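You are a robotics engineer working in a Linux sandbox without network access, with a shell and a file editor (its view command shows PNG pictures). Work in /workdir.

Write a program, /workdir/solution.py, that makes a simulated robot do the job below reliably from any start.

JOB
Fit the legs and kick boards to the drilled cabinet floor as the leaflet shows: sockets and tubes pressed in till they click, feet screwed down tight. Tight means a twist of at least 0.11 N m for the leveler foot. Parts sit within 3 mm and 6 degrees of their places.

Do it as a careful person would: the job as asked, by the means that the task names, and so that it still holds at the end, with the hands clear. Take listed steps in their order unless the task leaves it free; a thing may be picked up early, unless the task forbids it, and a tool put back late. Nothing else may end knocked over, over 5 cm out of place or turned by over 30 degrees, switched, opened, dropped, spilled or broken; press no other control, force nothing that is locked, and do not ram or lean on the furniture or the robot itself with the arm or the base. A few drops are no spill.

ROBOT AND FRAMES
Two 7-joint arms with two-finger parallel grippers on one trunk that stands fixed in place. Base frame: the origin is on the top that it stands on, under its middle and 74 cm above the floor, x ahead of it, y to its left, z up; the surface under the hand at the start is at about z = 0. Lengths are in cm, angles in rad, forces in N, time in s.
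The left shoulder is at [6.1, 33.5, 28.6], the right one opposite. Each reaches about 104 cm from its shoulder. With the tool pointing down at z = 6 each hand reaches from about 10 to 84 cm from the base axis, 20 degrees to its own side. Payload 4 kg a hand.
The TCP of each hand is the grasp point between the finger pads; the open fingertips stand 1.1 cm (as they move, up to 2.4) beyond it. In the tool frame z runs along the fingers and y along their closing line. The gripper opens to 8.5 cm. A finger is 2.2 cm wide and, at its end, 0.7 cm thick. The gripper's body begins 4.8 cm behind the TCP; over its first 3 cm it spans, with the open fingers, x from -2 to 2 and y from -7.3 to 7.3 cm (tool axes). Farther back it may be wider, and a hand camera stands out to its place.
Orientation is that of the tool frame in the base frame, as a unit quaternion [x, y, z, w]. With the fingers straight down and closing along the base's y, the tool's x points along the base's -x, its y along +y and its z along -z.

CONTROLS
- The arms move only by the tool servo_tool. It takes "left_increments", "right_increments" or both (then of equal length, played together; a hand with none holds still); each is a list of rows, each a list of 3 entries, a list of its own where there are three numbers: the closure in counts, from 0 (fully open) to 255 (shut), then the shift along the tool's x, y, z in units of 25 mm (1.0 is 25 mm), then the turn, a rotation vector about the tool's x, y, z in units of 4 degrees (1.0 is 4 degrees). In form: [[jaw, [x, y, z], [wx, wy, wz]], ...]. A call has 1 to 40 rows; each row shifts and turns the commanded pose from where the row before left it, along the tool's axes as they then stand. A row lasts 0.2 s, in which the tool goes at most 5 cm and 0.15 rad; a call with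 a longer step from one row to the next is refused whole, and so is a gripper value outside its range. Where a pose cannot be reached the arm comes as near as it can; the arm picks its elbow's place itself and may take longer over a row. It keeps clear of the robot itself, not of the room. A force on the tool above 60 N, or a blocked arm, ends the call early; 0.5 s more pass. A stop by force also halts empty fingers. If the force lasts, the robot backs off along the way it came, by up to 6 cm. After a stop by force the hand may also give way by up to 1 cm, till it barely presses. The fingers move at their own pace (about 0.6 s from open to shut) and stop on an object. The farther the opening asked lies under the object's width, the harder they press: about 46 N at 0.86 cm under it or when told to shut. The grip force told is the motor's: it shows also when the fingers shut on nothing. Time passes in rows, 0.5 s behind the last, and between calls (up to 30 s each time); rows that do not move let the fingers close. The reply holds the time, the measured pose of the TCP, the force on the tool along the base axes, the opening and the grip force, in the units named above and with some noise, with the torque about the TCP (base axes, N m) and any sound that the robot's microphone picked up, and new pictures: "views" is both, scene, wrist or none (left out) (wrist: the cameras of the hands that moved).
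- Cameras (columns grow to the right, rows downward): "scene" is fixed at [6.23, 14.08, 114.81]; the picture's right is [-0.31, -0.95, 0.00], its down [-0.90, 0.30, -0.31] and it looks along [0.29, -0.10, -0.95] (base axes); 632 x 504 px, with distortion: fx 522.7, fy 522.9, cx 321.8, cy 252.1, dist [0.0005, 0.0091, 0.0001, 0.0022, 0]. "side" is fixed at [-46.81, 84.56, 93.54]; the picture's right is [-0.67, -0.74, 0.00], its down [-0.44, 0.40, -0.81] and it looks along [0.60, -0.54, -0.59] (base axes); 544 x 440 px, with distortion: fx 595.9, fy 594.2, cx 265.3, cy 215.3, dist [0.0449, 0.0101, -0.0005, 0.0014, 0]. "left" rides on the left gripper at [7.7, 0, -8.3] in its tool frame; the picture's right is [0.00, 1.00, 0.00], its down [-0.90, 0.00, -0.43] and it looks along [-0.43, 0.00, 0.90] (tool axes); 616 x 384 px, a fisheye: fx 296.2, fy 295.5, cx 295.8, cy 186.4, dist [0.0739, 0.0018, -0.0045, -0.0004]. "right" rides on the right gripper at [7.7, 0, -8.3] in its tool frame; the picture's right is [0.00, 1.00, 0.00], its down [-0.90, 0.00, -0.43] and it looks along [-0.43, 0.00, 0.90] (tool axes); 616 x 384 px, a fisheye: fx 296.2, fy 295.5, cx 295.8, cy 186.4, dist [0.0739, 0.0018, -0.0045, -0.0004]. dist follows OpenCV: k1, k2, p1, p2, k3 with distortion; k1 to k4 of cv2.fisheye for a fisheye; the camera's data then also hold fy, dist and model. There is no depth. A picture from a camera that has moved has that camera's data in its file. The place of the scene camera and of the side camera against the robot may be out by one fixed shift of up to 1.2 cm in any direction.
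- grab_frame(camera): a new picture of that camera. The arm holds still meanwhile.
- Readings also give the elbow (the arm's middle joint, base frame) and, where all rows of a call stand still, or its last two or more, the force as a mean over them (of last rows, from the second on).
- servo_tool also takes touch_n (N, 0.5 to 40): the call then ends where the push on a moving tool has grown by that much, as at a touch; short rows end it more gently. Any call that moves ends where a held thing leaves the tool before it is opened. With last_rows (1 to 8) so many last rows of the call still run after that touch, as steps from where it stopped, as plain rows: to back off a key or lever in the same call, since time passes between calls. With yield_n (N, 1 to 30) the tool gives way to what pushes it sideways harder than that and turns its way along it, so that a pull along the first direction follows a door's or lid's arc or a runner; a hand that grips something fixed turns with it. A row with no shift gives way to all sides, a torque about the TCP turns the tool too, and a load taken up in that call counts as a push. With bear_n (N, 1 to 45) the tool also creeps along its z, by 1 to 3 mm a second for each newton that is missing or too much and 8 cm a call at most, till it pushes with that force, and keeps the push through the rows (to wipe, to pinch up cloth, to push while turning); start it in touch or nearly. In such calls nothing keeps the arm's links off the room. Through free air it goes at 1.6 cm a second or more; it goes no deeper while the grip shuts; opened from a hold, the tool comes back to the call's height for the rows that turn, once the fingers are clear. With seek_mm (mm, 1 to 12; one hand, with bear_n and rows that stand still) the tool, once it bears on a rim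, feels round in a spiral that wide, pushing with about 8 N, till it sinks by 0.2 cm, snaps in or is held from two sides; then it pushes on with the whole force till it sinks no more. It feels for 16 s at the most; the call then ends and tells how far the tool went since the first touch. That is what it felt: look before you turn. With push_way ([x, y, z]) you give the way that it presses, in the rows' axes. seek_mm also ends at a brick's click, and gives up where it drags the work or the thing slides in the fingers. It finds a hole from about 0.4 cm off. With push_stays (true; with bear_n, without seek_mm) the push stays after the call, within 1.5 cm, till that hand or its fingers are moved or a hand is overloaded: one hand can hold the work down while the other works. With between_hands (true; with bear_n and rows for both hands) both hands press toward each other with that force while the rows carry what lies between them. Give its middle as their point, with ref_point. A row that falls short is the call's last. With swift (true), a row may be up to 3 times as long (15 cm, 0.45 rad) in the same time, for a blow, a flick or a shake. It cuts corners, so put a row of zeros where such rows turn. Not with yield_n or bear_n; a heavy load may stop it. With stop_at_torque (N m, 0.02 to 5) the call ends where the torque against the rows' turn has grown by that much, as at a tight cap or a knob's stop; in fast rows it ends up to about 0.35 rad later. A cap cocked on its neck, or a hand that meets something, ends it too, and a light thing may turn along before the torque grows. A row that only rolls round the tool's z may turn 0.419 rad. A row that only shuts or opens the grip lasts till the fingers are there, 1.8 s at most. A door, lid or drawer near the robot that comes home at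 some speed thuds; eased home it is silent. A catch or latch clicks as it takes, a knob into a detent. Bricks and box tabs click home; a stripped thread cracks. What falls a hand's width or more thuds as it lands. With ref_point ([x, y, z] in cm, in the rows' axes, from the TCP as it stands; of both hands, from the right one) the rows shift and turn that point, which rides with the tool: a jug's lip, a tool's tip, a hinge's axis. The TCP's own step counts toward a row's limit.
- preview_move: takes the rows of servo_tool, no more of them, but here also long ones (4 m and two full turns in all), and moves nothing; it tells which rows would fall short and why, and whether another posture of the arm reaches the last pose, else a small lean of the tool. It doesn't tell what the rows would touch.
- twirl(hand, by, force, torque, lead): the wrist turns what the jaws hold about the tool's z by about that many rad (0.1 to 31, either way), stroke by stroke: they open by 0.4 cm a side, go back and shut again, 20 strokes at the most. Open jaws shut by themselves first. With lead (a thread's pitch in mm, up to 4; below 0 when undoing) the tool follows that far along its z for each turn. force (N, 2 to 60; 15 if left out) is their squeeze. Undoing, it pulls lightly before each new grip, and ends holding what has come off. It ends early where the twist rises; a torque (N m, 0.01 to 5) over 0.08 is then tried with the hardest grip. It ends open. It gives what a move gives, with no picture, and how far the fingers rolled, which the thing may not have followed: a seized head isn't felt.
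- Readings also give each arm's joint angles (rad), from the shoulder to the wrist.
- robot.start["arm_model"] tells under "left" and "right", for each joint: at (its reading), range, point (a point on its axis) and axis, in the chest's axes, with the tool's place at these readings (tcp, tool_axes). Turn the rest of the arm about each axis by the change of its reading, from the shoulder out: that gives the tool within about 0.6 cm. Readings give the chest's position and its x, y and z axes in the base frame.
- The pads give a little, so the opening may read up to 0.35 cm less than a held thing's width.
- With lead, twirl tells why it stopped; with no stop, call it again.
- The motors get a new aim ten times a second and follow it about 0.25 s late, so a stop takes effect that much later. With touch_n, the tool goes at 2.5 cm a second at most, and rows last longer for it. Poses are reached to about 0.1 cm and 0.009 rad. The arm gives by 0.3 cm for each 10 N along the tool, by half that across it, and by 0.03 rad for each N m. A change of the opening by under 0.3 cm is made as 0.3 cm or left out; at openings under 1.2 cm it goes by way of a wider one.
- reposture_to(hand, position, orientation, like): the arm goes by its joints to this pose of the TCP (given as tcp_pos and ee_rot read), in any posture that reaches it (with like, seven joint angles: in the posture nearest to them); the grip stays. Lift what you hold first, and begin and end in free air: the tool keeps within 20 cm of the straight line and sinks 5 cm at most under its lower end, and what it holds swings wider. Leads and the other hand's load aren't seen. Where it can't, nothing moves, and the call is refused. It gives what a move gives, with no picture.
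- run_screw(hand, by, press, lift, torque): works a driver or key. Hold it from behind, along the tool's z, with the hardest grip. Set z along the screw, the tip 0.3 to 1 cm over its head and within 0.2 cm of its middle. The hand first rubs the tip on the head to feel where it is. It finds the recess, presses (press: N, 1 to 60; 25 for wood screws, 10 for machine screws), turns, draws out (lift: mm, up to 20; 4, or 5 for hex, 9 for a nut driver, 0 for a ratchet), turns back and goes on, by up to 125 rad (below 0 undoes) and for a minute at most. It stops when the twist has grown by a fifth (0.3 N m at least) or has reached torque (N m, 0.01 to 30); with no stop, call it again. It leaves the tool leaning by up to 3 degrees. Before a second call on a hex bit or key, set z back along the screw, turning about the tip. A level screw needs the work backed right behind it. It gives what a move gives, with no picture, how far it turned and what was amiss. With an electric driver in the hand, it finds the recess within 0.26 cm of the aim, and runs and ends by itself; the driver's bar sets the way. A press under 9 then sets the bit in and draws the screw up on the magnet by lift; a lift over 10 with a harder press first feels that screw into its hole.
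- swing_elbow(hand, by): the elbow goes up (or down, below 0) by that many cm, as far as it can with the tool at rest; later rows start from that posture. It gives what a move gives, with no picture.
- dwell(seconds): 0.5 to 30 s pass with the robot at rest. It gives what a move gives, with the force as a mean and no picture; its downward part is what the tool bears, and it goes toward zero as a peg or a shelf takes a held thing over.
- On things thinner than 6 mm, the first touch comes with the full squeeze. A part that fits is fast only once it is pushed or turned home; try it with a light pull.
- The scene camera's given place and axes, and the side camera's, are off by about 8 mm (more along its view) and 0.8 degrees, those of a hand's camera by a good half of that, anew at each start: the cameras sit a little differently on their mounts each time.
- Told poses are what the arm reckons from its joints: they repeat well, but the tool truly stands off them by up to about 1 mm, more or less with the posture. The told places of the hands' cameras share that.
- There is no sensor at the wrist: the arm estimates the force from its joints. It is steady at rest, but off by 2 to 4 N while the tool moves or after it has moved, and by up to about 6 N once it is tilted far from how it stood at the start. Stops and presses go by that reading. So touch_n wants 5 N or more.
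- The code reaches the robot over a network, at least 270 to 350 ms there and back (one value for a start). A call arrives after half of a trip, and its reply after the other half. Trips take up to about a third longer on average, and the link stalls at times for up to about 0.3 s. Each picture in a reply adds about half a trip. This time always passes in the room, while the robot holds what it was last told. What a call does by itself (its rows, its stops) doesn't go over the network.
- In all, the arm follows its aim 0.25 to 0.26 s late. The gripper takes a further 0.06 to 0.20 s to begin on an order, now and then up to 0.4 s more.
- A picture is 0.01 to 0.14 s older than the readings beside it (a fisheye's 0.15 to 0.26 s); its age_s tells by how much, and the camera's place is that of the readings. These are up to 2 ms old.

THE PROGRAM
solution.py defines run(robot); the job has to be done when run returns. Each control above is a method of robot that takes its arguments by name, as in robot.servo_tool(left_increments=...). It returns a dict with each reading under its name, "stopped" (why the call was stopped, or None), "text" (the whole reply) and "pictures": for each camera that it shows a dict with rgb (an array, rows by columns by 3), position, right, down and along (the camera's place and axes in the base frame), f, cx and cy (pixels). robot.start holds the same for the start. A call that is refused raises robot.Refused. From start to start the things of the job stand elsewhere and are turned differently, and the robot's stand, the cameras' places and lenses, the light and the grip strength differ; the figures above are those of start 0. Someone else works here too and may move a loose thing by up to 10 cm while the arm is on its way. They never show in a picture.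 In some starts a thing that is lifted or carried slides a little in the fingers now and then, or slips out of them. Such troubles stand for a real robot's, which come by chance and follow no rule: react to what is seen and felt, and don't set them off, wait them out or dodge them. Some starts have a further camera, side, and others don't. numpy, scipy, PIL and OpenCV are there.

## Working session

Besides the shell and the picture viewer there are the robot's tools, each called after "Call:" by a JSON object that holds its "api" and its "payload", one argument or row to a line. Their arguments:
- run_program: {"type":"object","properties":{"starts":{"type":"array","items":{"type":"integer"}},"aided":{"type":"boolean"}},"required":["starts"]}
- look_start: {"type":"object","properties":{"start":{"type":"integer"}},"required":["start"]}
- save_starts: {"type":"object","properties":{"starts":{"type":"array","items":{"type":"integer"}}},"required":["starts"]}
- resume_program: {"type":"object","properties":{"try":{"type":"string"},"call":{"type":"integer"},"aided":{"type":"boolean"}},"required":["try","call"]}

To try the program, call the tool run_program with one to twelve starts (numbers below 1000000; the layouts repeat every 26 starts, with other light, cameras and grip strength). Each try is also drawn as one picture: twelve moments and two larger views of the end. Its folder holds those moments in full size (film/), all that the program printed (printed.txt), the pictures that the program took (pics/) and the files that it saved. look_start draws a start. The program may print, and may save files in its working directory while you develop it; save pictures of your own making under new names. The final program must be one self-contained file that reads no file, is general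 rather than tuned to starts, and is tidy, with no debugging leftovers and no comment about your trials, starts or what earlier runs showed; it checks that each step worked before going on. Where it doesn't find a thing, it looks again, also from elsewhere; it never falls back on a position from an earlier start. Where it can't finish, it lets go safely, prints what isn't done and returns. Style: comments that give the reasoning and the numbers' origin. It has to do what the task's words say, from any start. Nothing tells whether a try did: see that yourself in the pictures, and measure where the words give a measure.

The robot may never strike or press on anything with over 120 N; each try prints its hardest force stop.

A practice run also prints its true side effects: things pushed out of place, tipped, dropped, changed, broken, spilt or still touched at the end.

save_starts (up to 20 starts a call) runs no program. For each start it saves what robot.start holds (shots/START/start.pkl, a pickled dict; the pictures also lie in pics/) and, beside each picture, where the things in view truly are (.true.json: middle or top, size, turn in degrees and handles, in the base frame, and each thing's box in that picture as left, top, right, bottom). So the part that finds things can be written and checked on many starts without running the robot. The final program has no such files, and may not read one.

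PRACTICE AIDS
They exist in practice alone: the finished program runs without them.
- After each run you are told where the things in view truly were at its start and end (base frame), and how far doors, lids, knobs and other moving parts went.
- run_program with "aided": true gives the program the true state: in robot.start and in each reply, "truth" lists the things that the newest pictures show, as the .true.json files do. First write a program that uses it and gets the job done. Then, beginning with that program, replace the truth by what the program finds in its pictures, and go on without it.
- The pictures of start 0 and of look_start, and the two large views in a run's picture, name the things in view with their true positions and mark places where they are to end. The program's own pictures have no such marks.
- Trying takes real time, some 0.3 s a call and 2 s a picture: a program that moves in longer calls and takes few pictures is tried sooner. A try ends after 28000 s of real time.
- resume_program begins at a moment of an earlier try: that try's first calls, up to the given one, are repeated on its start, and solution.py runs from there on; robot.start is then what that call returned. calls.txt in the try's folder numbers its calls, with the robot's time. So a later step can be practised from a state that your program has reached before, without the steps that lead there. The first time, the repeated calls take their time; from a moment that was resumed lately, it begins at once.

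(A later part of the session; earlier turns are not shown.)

View /workdir/v/a.png

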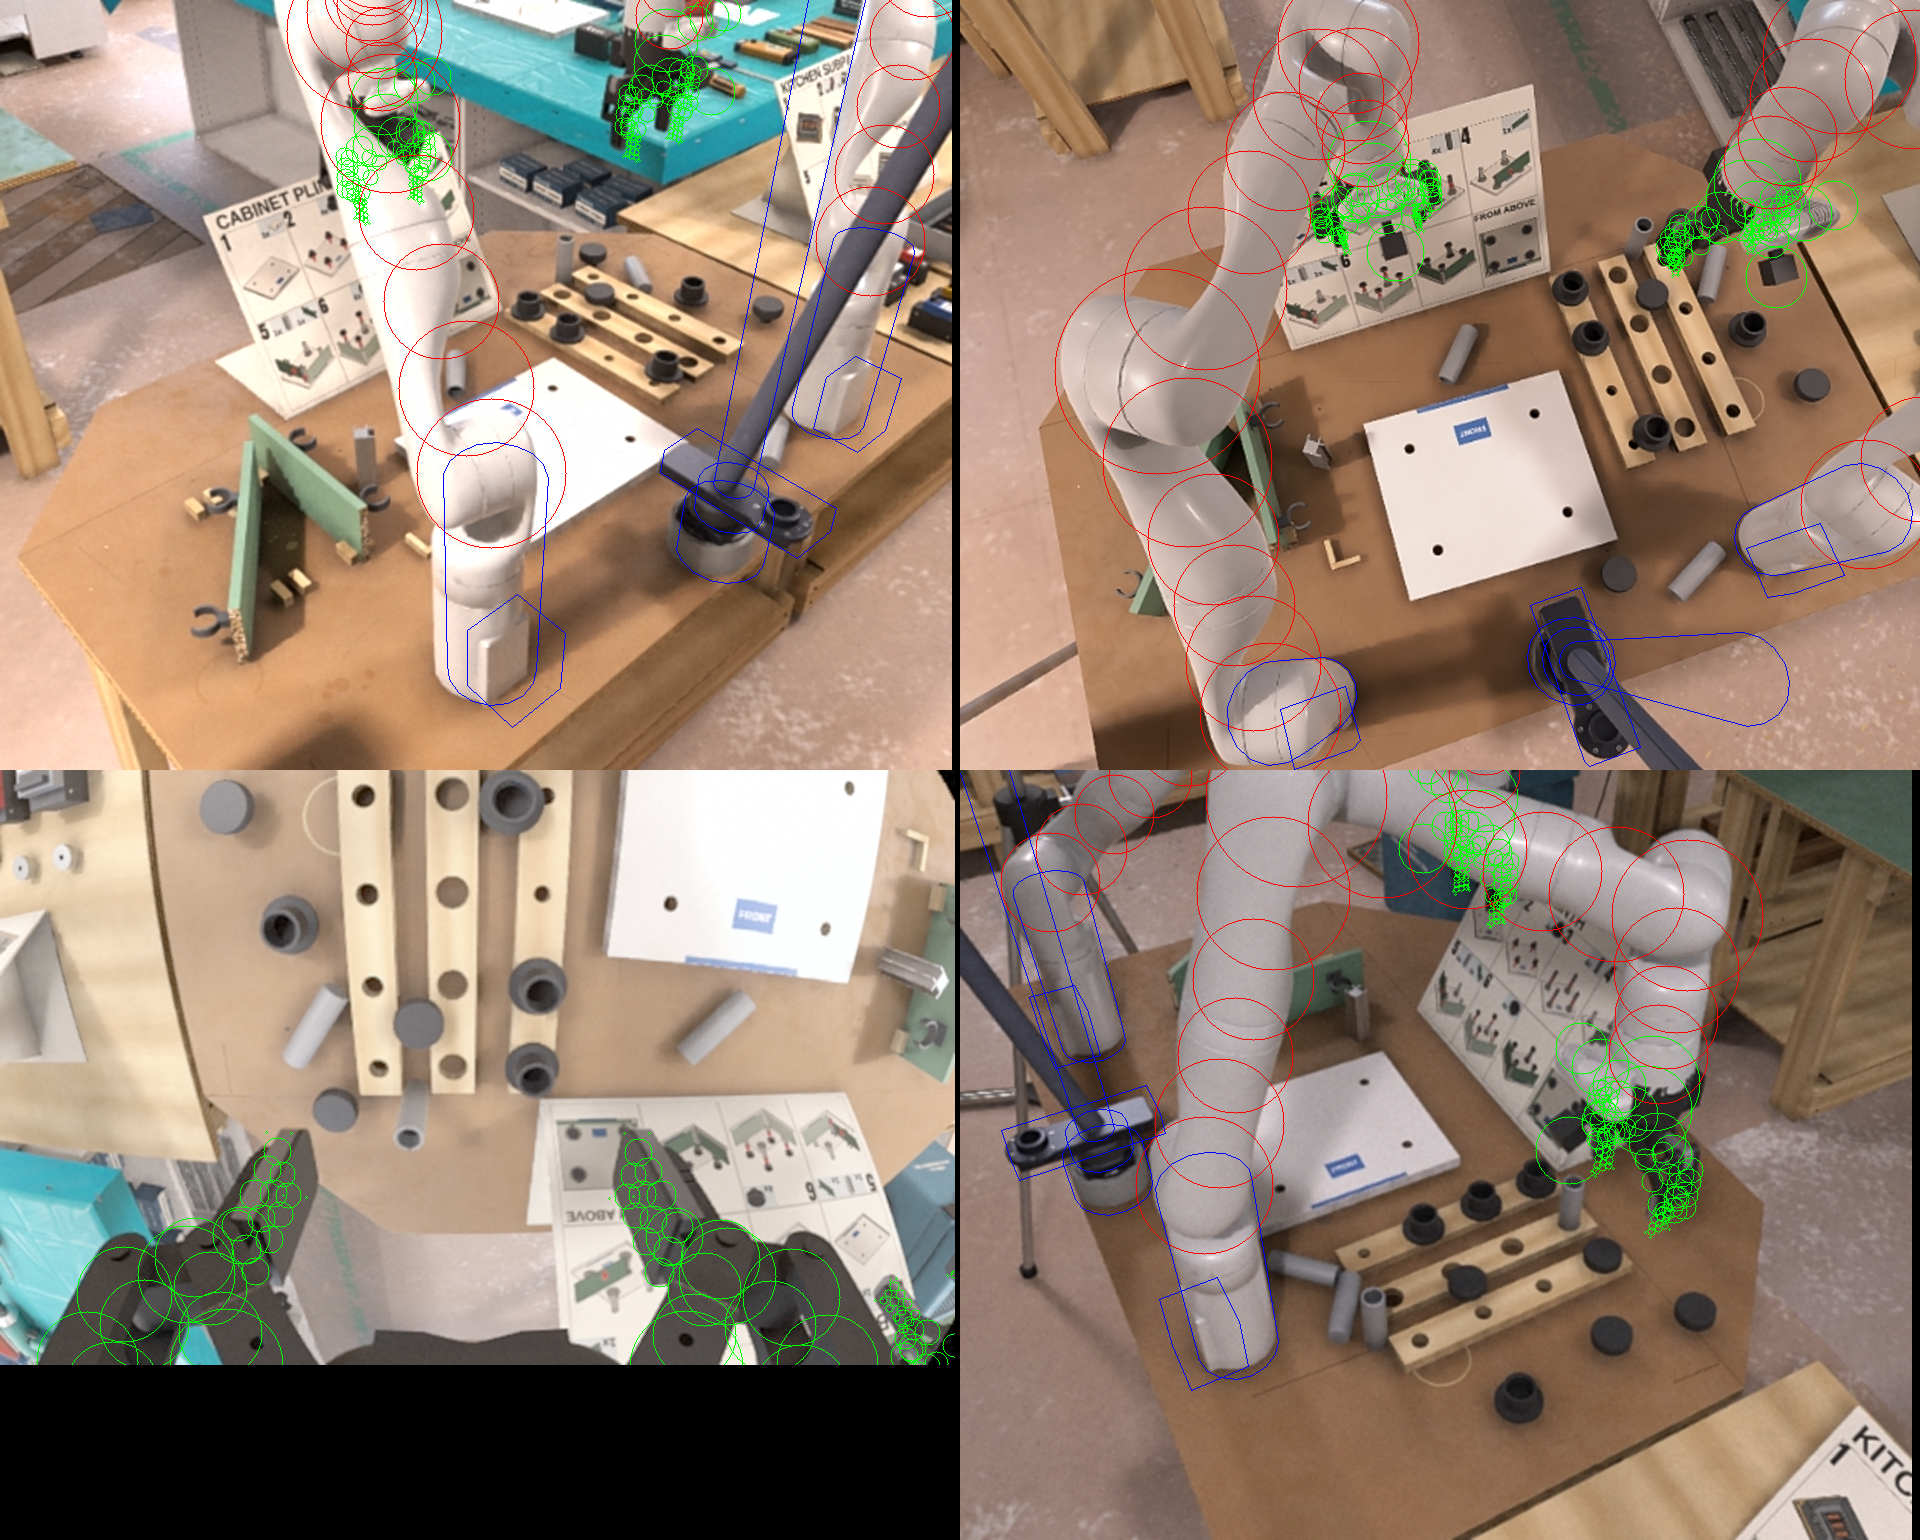

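```bash
cd /workdir && ls && cat build.sh && cat src/p0_head.py src/p1_shapes.py
```

```text
__pycache__
build.sh
cam.py
core.py
kin.py
mont.py
pics
rect.py
runs
shots
solution.py
src
start0
survey.py
survey2.py
v
xlib.py
#!/bin/sh
cd /workdir; cat src/p*.py > core.py; python3 -c "import core"
"""Fit legs and kick boards to a drilled cabinet floor with a two-armed robot.

The leaflet's order is kept: sockets, tubes, long board, corner connector, short board, feet.
Lengths are in cm, angles in rad, forces in N; poses are 4 x 4 matrices in the base frame.
"""
import itertools
import math
from collections import namedtuple

import cv2
import numpy as np
from scipy.ndimage import map_coordinates
from scipy.spatial.transform import Rotation


# ======================================================================== poses and solids

X, Y, Z = np.eye(3)
DEG = math.pi / 180


def shift(v):
    """The pose(s) that shift by v."""
    v = np.asarray(v, float)
    pose = np.tile(np.eye(4), v.shape[:-1] + (1, 1))
    pose[..., :3, 3] = v
    return pose


def turn(axis, angle):
    """The pose(s) that turn about a unit axis through the origin."""
    k = np.cross(np.eye(3), axis)
    angle = np.asarray(angle, float)[..., None, None]
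    pose = np.tile(np.eye(4), angle.shape[:-2] + (1, 1))
    pose[..., :3, :3] += np.sin(angle) * k + (1 - np.cos(angle)) * (k @ k)
    return pose


def twist(shift_and_rotvec):
    """The pose of a shift and a rotation vector."""
    pose = shift(shift_and_rotvec[:3])
    pose[:3, :3] = Rotation.from_rotvec(shift_and_rotvec[3:]).as_matrix()
    return pose


def flat(x, y, yaw, z=0.0):
    return shift([x, y, z]) @ turn(Z, yaw)


def inv(pose):
    return np.linalg.inv(pose)


def place(pose):
    return pose[..., :3, 3]


def heading(pose):
    return math.atan2(pose[1, 0], pose[0, 0])


def carry(pose, points):
    """Points (n x 3) under a pose or under each of several."""
    return np.asarray(points) @ np.swapaxes(pose[..., :3, :3], -1, -2) + pose[..., None, :3, 3]


def length(v):
    return np.linalg.norm(v, axis=-1)


def unit(v):
    return v / np.maximum(length(v), 1e-9)[..., None]


def apart(a, b):
    """Distance and angle between two poses."""
    return length(place(a) - place(b)), Rotation.from_matrix(a[:3, :3].T @ b[:3, :3]).magnitude()


def between(a, b, share):
    """The pose at that share of the straight way from a to b."""
    rotvec = Rotation.from_matrix(a[:3, :3].T @ b[:3, :3]).as_rotvec()
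    return shift(share * (place(b) - place(a))) @ a @ twist([0, 0, 0, *(share * rotvec)])


class Solid(namedtuple("Solid", "pose half round")):
    """A box or (round) a cylinder along its z, by its middle and half sizes."""

    def moved(self, pose):
        return Solid(pose @ self.pose, self.half, self.round)

    def grown(self, by):
        return Solid(self.pose, self.half + by, self.round)

    def distance(self, points):
        """Signed distance of points from the surface."""
        local = np.abs((points - place(self.pose)) @ self.pose[:3, :3])
        if self.round:
            over = np.stack([np.hypot(local[:, 0], local[:, 1]), local[:, 2]], 1) - self.half[1:]
        else:
            over = local - self.half
        return length(np.maximum(over, 0)) + np.minimum(over.max(1), 0)

    def hides(self, eye, points):
        """Which points the solid hides from the eye."""
        o = (eye - place(self.pose)) @ self.pose[:3, :3]
        d = (points - eye) @ self.pose[:3, :3] + 1e-9
        a, b = (-self.half - o) / d, (self.half - o) / d
        enter, leave = np.minimum(a, b).max(1), np.maximum(a, b).min(1)
        if self.round:
            dd = d[:, 0] ** 2 + d[:, 1] ** 2
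            middle = -(d[:, :2] @ o[:2]) / dd
            chord = np.sqrt(np.maximum(middle ** 2 - (o[:2] @ o[:2] - self.half[0] ** 2) / dd, 0))
            enter, leave = np.maximum(enter, middle - chord), np.minimum(leave, middle + chord)
        return (enter < leave) & (enter < 1) & (leave > 0)

    def corners(self):
        """Points whose hull is the solid."""
        if self.round:
            around = np.arange(16) * math.pi / 8
            local = [(math.cos(a), math.sin(a), z) for z in (-1, 1) for a in around]
        else:
            local = list(itertools.product((-1, 1), repeat=3))
        return carry(self.pose, local * self.half)


def box(x0, x1, y0, y1, z0, z1):
    low, high = np.array([x0, y0, z0], float), np.array([x1, y1, z1], float)
    return Solid(shift((low + high) / 2), np.abs(high - low) / 2, False)


def cylinder(radius, z0, z1, x=0.0, y=0.0):
    return Solid(shift([x, y, (z0 + z1) / 2]), np.array([radius, radius, (z1 - z0) / 2]), True)


def gaps(points, radii, solids, far=3.0):
    """The least gap, up to `far`, between each set of balls (n x m x 3) and the solids."""
    points, radii = points.reshape(-1, 3), np.broadcast_to(radii, points.shape[:-1])
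    count, radii = radii.shape, radii.ravel()
    gap = np.full(len(points), far)
    x, y, low = points[:, 0].copy(), points[:, 1].copy(), points[:, 2] - radii - far
    for solid in solids:
        extent = np.abs(solid.pose[:3, :3]) @ solid.half
        middle = place(solid.pose)
        near = np.flatnonzero(low < middle[2] + extent[2])
        near = near[np.abs(y[near] - middle[1]) < extent[1] + far + radii[near]]
        near = near[np.abs(x[near] - middle[0]) < extent[0] + far + radii[near]]
        if len(near):
            gap[near] = np.minimum(gap[near], solid.distance(points[near]) - radii[near])
    return gap.reshape(count).min(-1)


# ======================================================================== the kit and the bench
# Sizes were measured in calibrated hand-camera pictures and by touch. Each part's origin lies in
# the middle of the end that goes down, with z up as the part is fitted.

FLOOR_TOP = 1.8
HOLES = [(-9.5, -7.5), (9.5, -7.5), (-9.5, 7.5), (9.5, 7.5)]    # the front is the floor's -y side
CLIP_OUT = 3.95                      # from a board's middle plane to the axes of its clips
CLIPS = {"long board": ((-10.6, 8.4), 3.4, 4.6), "short board": ((-6.4, 8.6), 4.8, 6.0)}   # x, z, z


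def board_shape(kind, half_length):
    along, z0, z1 = CLIPS[kind]
    return ([box(-half_length, half_length, -0.6, 0.6, 0, 9)]
            + [box(x - 0.75, x + 0.75, 0.6, CLIP_OUT - 1.7, z0, z1) for x in along]
            + [cylinder(1.85, z0, z1, x, CLIP_OUT) for x in along])


SHAPES = {
    "floor": [box(-15, 15, -13, 13, 0, FLOOR_TOP)],
    "socket": [cylinder(0.7, 0, 1.2), cylinder(2.8, 1.2, 1.7), cylinder(1.85, 1.7, 4.2)],
    "tube": [cylinder(1.4, 0, 9.1)],
    "foot": [cylinder(0.9, 0, 1.6), cylinder(2.4, 1.6, 3.4)],
    "long board": board_shape("long board", 13.6),
    "short board": board_shape("short board", 11.6),
    # A square core with two channels, open toward +x and +y, between fins.
    "connector": [box(-0.9, 0.9, -0.9, 0.9, 0, 9),
                  box(0.9, 1.7, -0.9, -0.7, 0, 9), box(0.9, 1.7, 0.7, 0.9, 0, 9),
                  box(-0.9, -0.7, 0.9, 1.7, 0, 9), box(0.7, 0.9, 0.9, 1.7, 0, 9)],
    "racks": [box(-16, 16, y - 2.25, y + 2.25, 0, top) for y, top in ((8, 1.4), (0, 1.4), (-7.5, 1.8))],
    # The leaflet leans back from its lower edge (the origin) on a stand behind it.
    "leaflet": [box(0, 31.2, -21, 21, -0.1, 0.1).moved(turn(Y, -60 * DEG))],
}
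ROUND = ("socket", "tube", "foot")
BOARDS = ("long board", "short board")
BORES = {"socket": (1.45, 4.2), "tube": (0.87, 9.1)}            # radius and height of the open end

# The places in the floor's frame, as the leaflet's view from above has them.
CORNER = (HOLES[0][0] - CLIP_OUT, HOLES[0][1] - CLIP_OUT)
SEATS = {
    "socket": [shift([x, y, 0.6]) for x, y in HOLES],
    "tube": [shift([x, y, 2.3]) for x, y in HOLES],
    "foot": [shift([x, y, 9.8]) for x, y in HOLES],
    "long board": [flat(1.1, CORNER[1], 0, FLOOR_TOP)],
    "short board": [flat(CORNER[0], 1.1, -math.pi / 2, FLOOR_TOP)],
    "connector": [flat(*CORNER, 0, FLOOR_TOP)],
}

# The robot's camera post (foot, plate, pole) and the two columns that carry the arms.
POST = [cylinder(5.3, 0, 7), cylinder(4, 7, 11), box(-11, 8, -3.2, 3.2, 9.5, 13), cylinder(2.3, 11, 110)]
COLUMNS = {side: [cylinder(4.9, 0, 28, 6, y), box(-1, 6, y - 3.6, y + 3.6, 0, 9)]
           for side, y in (("left", 33), ("right", -33))}


class Thing:
    """A part or a piece of furniture; a fitted part has a seat, its pose in the floor's frame."""

    def __init__(self, kind, pose):
        self.kind, self.pose, self.seat = kind, pose, None

    def solids(self):
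        return [solid.moved(self.pose) for solid in SHAPES[self.kind]]

    def middle(self):
        return place(self.pose @ shift([0, 0, height(self.kind) / 2]))


def height(kind):
    return max(solid.pose[2, 3] + solid.half[2] for solid in SHAPES[kind])


def balls(kind):
    """Small balls all over a part, to check its way while it is carried."""
    points = []
    for solid in SHAPES[kind]:
        steps = [np.linspace(-h, h, 2 + int(h)) for h in solid.half]
        if solid.round:
            around = np.arange(8) * math.pi / 4
            local = [(solid.half[0] * math.cos(a), solid.half[0] * math.sin(a), z)
                     for a in around for z in steps[2]]
        else:
            local = list(itertools.product(*steps))
        points.append(carry(solid.pose, local))
    return np.vstack(points)
```

```bash
cd /workdir && cat src/p2_arm.py && cat cam.py rect.py mont.py xlib.py && ls runs shots/0 shots/0/pics
```

```text
# ======================================================================== the robot's geometry

FULL_OPENING = 8.5
DOWN = turn(Y, math.pi)              # fingers down, the camera on the side of -x
CAMERA = np.array([7.7, 0, -8.3])    # the hand camera's place in the tool frame


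def tip_reach(opening):
    """How far the fingertips stand beyond the TCP: they swing on 5.67 cm links (fitted to touches)."""
    return math.sqrt(5.67 ** 2 - (max(opening, 1.1) / 2 - 0.55) ** 2) - 3.2


def pad_balls(opening):
    """The finger pads (2.2 x 0.7 x 3.8 cm) in the tool frame, as rows of x, y, z, radius."""
    y, tip = opening / 2, tip_reach(opening)
    one = [(x, y + 0.35, tip - back, 0.35) for x in (-0.75, 0, 0.75) for back in (0.35, 1.1, 2.0, 3.0)]
    one += [(x, y + out, tip, 0) for x in (-1.1, 1.1) for out in (0, 0.7)]
    return np.vstack([one, np.multiply(one, [1, -1, 1, 1])])


def body_balls(opening):
    """The rest of the hand likewise: links, palm, hand camera and the wrist's sensor housing."""
    y, tip = opening / 2, tip_reach(opening)
    knuckle, root = np.array([y + 2.2, tip - 5.0]), np.array([5.2 + y / 4, -8.4])
    hinge, pivot = np.array([y + 0.7, tip - 4.6]), np.array([1.3, -7.6])
    one = [(0, y + 0.65, tip - 2.6, 0.7)]
    one += [(x, y + 1.1, tip - 3.8, 0.9) for x in (-0.5, 0.5)]
    one += [(x, *(knuckle + s * (root - knuckle)), 1.1) for x in (-0.5, 0.5) for s in (0, 0.35, 0.7, 1)]
    one += [(x, *(hinge + s * (pivot - hinge)), 1.0) for x in (-1, 1) for s in (0, 0.4, 0.8)]
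    one += [(0, 2.0, -8.6, 2.6), (0, 4.2, -8.8, 1.7), (6.2, 2.8, -18.2, 2.2)]
    middle = [(0, 0, -10.8, 4.0), (0, 0, -14, 4.2), (5, 0, -11.5, 1.8), (8.2, 0, -9.4, 3.0),
              (6.2, 0, -18.2, 2.4)]
    return np.vstack([one, np.multiply(one, [1, -1, 1, 1]), middle])


class Chain:
    """One arm's kinematics, from the model that the robot tells."""

    def __init__(self, start, side):
        model, chest = start["arm_model"][side], np.array(start["chest position"])
        self.limits = np.array(model["range"])
        self.axes, self.points = unit(np.array(model["axis"])), np.array(model["point"]) + chest
        self.tool = shift(np.array(model["tcp"]) + chest)
        self.tool[:3, :3] = Rotation.from_matrix(np.transpose(model["tool_axes"])).as_matrix()
        # Refer all to zero readings, where the arm stands straight up with axes along z and y.
        self.tool, self.points, self.axes = self.forward(-np.array(model["at"]))
        self.signs = np.sign(self.axes.sum(1))

    def forward(self, q):
        """The tool's pose, and a point and the axis of each joint."""
        q = np.asarray(q, float)
        link = np.tile(np.eye(4), q.shape[:-1] + (1, 1))
        points, axes = [], []
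        for i, (point, axis) in enumerate(zip(self.points, self.axes)):
            points.append(link[..., :3, :3] @ point + place(link))
            axes.append(link[..., :3, :3] @ axis)
            link = link @ turn(axis, q[..., i])
            link[..., :3, 3] = points[-1] - link[..., :3, :3] @ point
        return link @ self.tool, np.stack(points, -2), np.stack(axes, -2)

    def follow(self, q, pose, steps=3):
        """Joints for a nearby pose by the least change, as the robot's servo finds them."""
        for _ in range(steps):
            tool, points, axes = self.forward(q)
            lever = np.cross(axes, place(tool)[..., None, :] - points)
            rows = np.concatenate([lever / 30, axes], -1)      # 30 cm count as much as 1 rad
            off = pose[..., :3, :3] @ np.swapaxes(tool[..., :3, :3], -1, -2)
            spin = (off - np.swapaxes(off, -1, -2))[..., [2, 0, 1], [1, 2, 0]] / 2
            error = np.concatenate([(place(pose) - place(tool)) / 30, spin], -1)[..., None]
            q = q + (rows @ np.linalg.solve(np.swapaxes(rows, -1, -2) @ rows + 1e-3 * np.eye(6), error))[..., 0]
        return q

    def postures(self, poses):
        """Joints (n x 14 x 7) for n tool poses: seven leans of the elbow, the wrist bent either way.

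        The closed form is that of a ball shoulder and a ball wrist; NaN where there is none.
        """
        upper, fore = self.points[3, 2] - self.points[1, 2], self.points[5, 2] - self.points[3, 2]
        shoulder = np.array([*self.points[0, :2], self.points[1, 2]])
        aside = self.points[2, 1] - self.points[0, 1], self.points[4, 1] - self.points[2, 1]
        wrist = (place(poses) - (self.tool[2, 3] - self.points[5, 2]) * poses[:, :3, 2] - shoulder)[:, None]
        q3 = np.array([0, -0.5, 0.5, -1.0, 1.0, -1.5, 1.5]) + 0 * wrist[..., 0]
        sideways = 0.0
        with np.errstate(invalid="ignore"):
            for _ in range(3):      # the links' small side offsets, by iteration
                square = (wrist ** 2).sum(-1) - aside[1] ** 2 - 2 * aside[0] * sideways + aside[0] ** 2
                q4 = np.arccos((square - upper ** 2 - fore ** 2) / (2 * upper * fore)) + 0 * q3
                sideways = fore * np.sin(q4) * np.sin(q3) + aside[1] * np.cos(q3) + aside[0]
            ahead = fore * np.sin(q4) * np.cos(q3) - aside[1] * np.sin(q3)
            out = np.sqrt(wrist[..., 0] ** 2 + wrist[..., 1] ** 2 - sideways ** 2)
            q1 = np.arctan2(wrist[..., 1], wrist[..., 0]) - np.arctan2(sideways, out)
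            q2 = np.arctan2(out, wrist[..., 2]) - np.arctan2(ahead, upper + fore * np.cos(q4))
            arm = turn(Z, q1) @ turn(Y, q2) @ turn(Z, q3) @ turn(Y, q4)
            rest = np.swapaxes(arm[..., :3, :3], -1, -2) @ poses[:, None, :3, :3] @ self.tool[:3, :3].T
            q5, q6 = np.arctan2(rest[..., 1, 2], rest[..., 0, 2]), np.arccos(rest[..., 2, 2])
            q7 = np.arctan2(rest[..., 2, 1], -rest[..., 2, 0])
            q = np.concatenate([np.stack([q1, q2, q3, q4, q5, q6, q7], -1),
                                np.stack([q1, q2, q3, q4, q5 + math.pi, -q6, q7 + math.pi], -1)], 1)
            return (q * self.signs + math.pi) % (2 * math.pi) - math.pi

    def room(self, q):
        """How far the joint nearest to its end is from it."""
        return np.minimum(q - self.limits[:, 0], self.limits[:, 1] - q).min(-1)

    # Balls along the links, as shares of the way from one joint's point to another's.
    LINKS = np.array([(1, 3, 0, 7.0), (1, 3, 0.2, 6.3), (1, 3, 0.4, 5.3), (1, 3, 0.6, 5.3), (1, 3, 0.8, 6.3),
                      (3, 5, 0, 7.0), (3, 5, 0.22, 5.8), (3, 5, 0.44, 4.6), (3, 5, 0.63, 4.6),
                      (3, 5, 0.82, 5.2), (5, 6, 0, 5.8), (5, 6, 0.3, 5.0), (5, 6, 0.58, 4.3),
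                      (5, 6, 0.82, 4.3)])

    def link_balls(self, q):
        """Middles and radii of the balls that cover the arm from the shoulder to the hand."""
        points = self.forward(q)[1]
        a, b = points[..., self.LINKS[:, 0].astype(int), :], points[..., self.LINKS[:, 1].astype(int), :]
        return a + self.LINKS[:, 2:3] * (b - a), self.LINKS[:, 3]

import numpy as np, cv2, json
class Cam:
    def __init__(s,d):
        s.p=np.array(d['position'],float)
        R=np.array([d['right'],d['down'],d['along']],float).T
        u,_,vt=np.linalg.svd(R); s.R=u@vt
        s.f=np.array([d['f'],d.get('fy',d['f'])]); s.c=np.array([d['cx'],d['cy']])
        s.k=np.array(d.get('dist',[0]*5),float); s.fish=d.get('model')=='fisheye'
        s.rgb=d.get('rgb')
    def proj(s,P):
        q=(np.asarray(P,float)-s.p)@s.R
        if s.fish:
            r=np.hypot(q[...,0],q[...,1]); th=np.arctan2(r,q[...,2]); t2=th*th; k=s.k
            g=th*(1+t2*(k[0]+t2*(k[1]+t2*(k[2]+t2*k[3]))))/np.maximum(r,1e-9)
            return q[...,:2]*g[...,None]*s.f+s.c
        x=q[...,0]/q[...,2];y=q[...,1]/q[...,2];r2=x*x+y*y;k=s.k
        g=1+r2*(k[0]+r2*(k[1]+r2*k[4]))
        return np.stack([x*g+2*k[2]*x*y+k[3]*(r2+2*x*x),y*g+k[2]*(r2+2*y*y)+2*k[3]*x*y],-1)*s.f+s.c
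    def ray(s,uv):
        m=(np.asarray(uv,float)-s.c)/s.f;k=s.k
        if s.fish:
            d=np.linalg.norm(m,axis=-1);th=d.copy()
            for _ in range(12):
                t2=th*th; th=d/(1+t2*(k[0]+t2*(k[1]+t2*(k[2]+t2*k[3]))))
            q=np.concatenate([m*(np.sin(th)/np.maximum(d,1e-9))[...,None],np.cos(th)[...,None]],-1)
        else:
            x,y=m[...,0],m[...,1]
            for _ in range(10):
                r2=x*x+y*y;g=1+r2*(k[0]+r2*(k[1]+r2*k[4]))
                x,y=(m[...,0]-2*k[2]*x*y-k[3]*(r2+2*x*x))/g,(m[...,1]-k[2]*(r2+2*y*y)-2*k[3]*x*y)/g
            q=np.stack([x,y,np.ones_like(x)],-1);q/=np.linalg.norm(q,axis=-1,keepdims=True)
        return q@s.R.T
    def atz(s,uv,z):
        d=s.ray(uv); return s.p+d*((z-s.p[2])/d[...,2])[...,None]
def load(path):
    d=json.load(open(path[:-4]+'.json')); d['rgb']=cv2.imread(path)[...,::-1].copy(); return Cam(d)
def tri(obs):
    A=np.zeros((3,3));b=np.zeros(3)
    for c,uv in obs:
        d=c.ray(uv);M=np.eye(3)-np.outer(d,d);A+=M;b+=M@c.p
    return np.linalg.solve(A,b)
from cam import *
def rectify(c,o,yaw,z,x0,x1,y0,y1,s,grid=1):
    a=np.radians(yaw);ex=np.array([np.cos(a),np.sin(a),0]);ey=np.array([-np.sin(a),np.cos(a),0])
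    X,Y=np.meshgrid(np.arange(x0,x1,1/s),np.arange(y1,y0,-1/s))
    P=np.array([o[0],o[1],z])+X[...,None]*ex+Y[...,None]*ey
    uv=c.proj(P).astype(np.float32)
    im=cv2.remap(c.rgb[...,::-1].copy(),uv[...,0],uv[...,1],cv2.INTER_CUBIC)
    if grid:
        for x in range(int(np.ceil(x0)),int(x1)+1,grid):
            u=int(round((x-x0)*s)); 
            for y in range(int(np.ceil(y0)),int(y1)+1,grid): cv2.circle(im,(u,int(round((y1-y)*s))),1,(0,255,255),-1)
            cv2.putText(im,str(x),(u-6,12),0,.35,(0,255,255),1)
        for y in range(int(np.ceil(y0)),int(y1)+1,grid): cv2.putText(im,str(y),(0,int((y1-y)*s)+4),0,.35,(0,255,255),1)
    return im
import sys,cv2,numpy as np,glob
# mont.py out cols scale [crop=x0,y0,x1,y1] [flip] files...
out,cols,sc=sys.argv[1],int(sys.argv[2]),float(sys.argv[3]); a=sys.argv[4:]
crop=None;flip=False
if a[0].startswith('crop='): crop=list(map(int,a[0][5:].split(',')));a=a[1:]
if a[0]=='flip': flip=True;a=a[1:]
ims=[]
for f in a:
    im=cv2.imread(f)
    if crop: im=im[crop[1]:crop[3],crop[0]:crop[2]]
    if flip: im=im[::-1,::-1]
    im=cv2.resize(im,None,fx=sc,fy=sc,interpolation=cv2.INTER_CUBIC if sc>1 else cv2.INTER_AREA)
    cv2.putText(im,f.split('/')[-1][:-4],(3,14),0,.5,(0,255,255),1); ims.append(im)
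H=max(i.shape[0] for i in ims);W=max(i.shape[1] for i in ims)
ims=[cv2.copyMakeBorder(i,0,H-i.shape[0],0,W-i.shape[1],0) for i in ims]
while len(ims)%cols: ims.append(ims[0]*0)
cv2.imwrite(out,np.vstack([np.hstack(ims[i:i+cols]) for i in range(0,len(ims),cols)]))
import numpy as np, math, pickle
from scipy.spatial.transform import Rotation as Rot
def unit(v):
    v=np.asarray(v,float); return v/np.linalg.norm(v)
def Rz(a): return Rot.from_rotvec([0,0,a]).as_matrix()
def Rv(v): return Rot.from_rotvec(v).as_matrix()
DOWN=np.diag([-1.,1,-1])
def down(yaw_deg=0,pitch_deg=0):
    # pitch>0: fingers lean toward tool -x (forward at yaw 0)
    return Rz(math.radians(yaw_deg))@DOWN@Rv([0,-math.radians(pitch_deg),0])
def counts(w): return int(round(np.clip(255*(1-w/8.5),0,255)))
class X:
    def __init__(s,robot):
        s.r=robot; s.last=robot.start; s.jaw={'left':0,'right':0}
        for h in s.jaw:
            if s.last[h+'_grasp_force']>5: s.jaw[h]=255
    def pose(s,h):
        return np.array(s.last[h+'_tcp_pos']),Rot.from_quat(s.last[h+'_ee_rot']).as_matrix()
    def rows(s,h,p,R,step=4.5,astep=0.14,jaw=None,frm=None):
        p0,R0=frm or s.pose(h)
        p=np.asarray(p,float)
        rv=Rot.from_matrix(R0.T@R).as_rotvec()
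        n=max(1,math.ceil(np.linalg.norm(p-p0)/step),math.ceil(np.linalg.norm(rv)/astep))
        out=[];Rc=R0
        for i in range(n):
            d=Rc.T@(p-p0)/n
            out.append([s.jaw[h] if jaw is None else jaw,(d/2.5).tolist(),(np.degrees(rv/n)/4).tolist()])
            Rc=Rc@Rv(rv/n)
        return out
    def servo(s,h,rows,**k):
        for i in range(0,len(rows),40):
            s.last=s.r.servo_tool(**{h+'_increments':rows[i:i+40]},**k)
            if s.last['stopped']: break
        s.jaw[h]=rows[-1][0]
        return s.last
    def go(s,h,p,R=None,step=4.5,astep=0.14,jaw=None,say=True,**k):
        if R is None: R=s.pose(h)[1]
        r=s.servo(h,s.rows(h,p,R,step,astep,jaw),**k)
        q,Q=s.pose(h)
        if say: print('go',h,np.round(p,2),'err',np.round(q-p,2),'rot %.1f'%np.degrees(Rot.from_matrix(R.T@Q).magnitude()),s.brief(h))
        return r
    def brief(s,h):
        r=s.last
        extra=[l for l in r['text'].split('\n') if not l.startswith(('left_','right_','t:','chest'))]
        return f"t={r['t']} F={r[h+'_contact_force']} T={r[h+'_wrist_torque']} w={r[h+'_gripper_width']} g={r[h+'_grasp_force']} stop={r['stopped']} {extra}"
    def grip(s,h,c,**k):
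        s.servo(h,[[c,[0,0,0],[0,0,0]]],**k); print('grip',c,s.brief(h))
    def snap(s,cam):
        r=s.r.grab_frame(camera=cam); return r
    def lookat(s,h,target,dist,yaw,elev):
        # camera at distance dist from target, looking along heading yaw, elev deg below the horizon
        pitch=(90-elev)-25.46
        R=down(yaw,pitch)
        al=R@np.array([-0.43,0,0.903])
        c=np.asarray(target)-al*dist
        return c-R@np.array([7.7,0,-8.3]),R
def T(x,name,near=None,r=None):
    ts=[t for t in x.truth if name in t['name']]
    if near is not None: ts.sort(key=lambda t:np.linalg.norm(np.array(t['centre'][:2])-np.array(near[:2])))
    return ts[0]
def tell(x,name,near=None,cam='scene'):
    r=x.r.grab_frame(camera=cam); x.truth=r['truth']
    t=T(x,name,near); print('   TRUE',t['name'],t['centre'],'yaw',t['yaw'],'tilt',t['tilt'],t['foot_top_z']); return t
Z=[0,0,0]
def _brief(s,h):
    r=s.last
    extra=[l for l in r['text'].split('\n') if not l.startswith(('left_','right_','t:','chest','left joints','right joints'))]
    return f"t={r['t']} p={r[h+'_tcp_pos']} F={r[h+'_contact_force']} T={r[h+'_wrist_torque']} w={r[h+'_gripper_width']} g={r[h+'_grasp_force']} stop={r['stopped']} {extra or ''}"
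X.brief=_brief
def _go(s,h,p,R=None,step=4.5,astep=0.14,jaw=None,say=True,**k):
    if R is None: R=s.pose(h)[1]
    r=s.servo(h,s.rows(h,p,R,step,astep,jaw),**k)
    q,Q=s.pose(h)
    if say: print('go',np.round(q-p,2),'%.1f'%np.degrees(Rot.from_matrix(R.T@Q).magnitude()),s.brief(h))
    return r
X.go=_go
from kin import Kin
def rep(x,h,p,R,seed=None):
    K=Kin(x.r.start,h); best=None
    for s7 in (-2,0,2):
        q,e=K.ik([0,.4,0,1.6,0,1.1,s7],np.array(p,float),R,60)
        c=e*1e3+abs(q[6])+abs(q[2])
        if best is None or c<best[0]: best=(c,q)
    x.last=x.r.reposture_to(hand=h,position=list(map(float,p)),orientation=Rot.from_matrix(R).as_quat().tolist(),like=best[1].tolist())
def ext(w): return 1.1+math.sqrt(5.67**2-(max(w,1.1)/2-.55)**2)-4.3
runs:
003_start0
004_start0
006_start0
007_start4

shots/0:
pics
start.pkl

shots/0/pics:
000_left.json
000_left.png
000_left.true.json
000_right.json
000_right.png
000_right.true.json
000_scene.json
000_scene.png
000_scene.true.json
000_side.json
000_side.png
000_side.true.json
```

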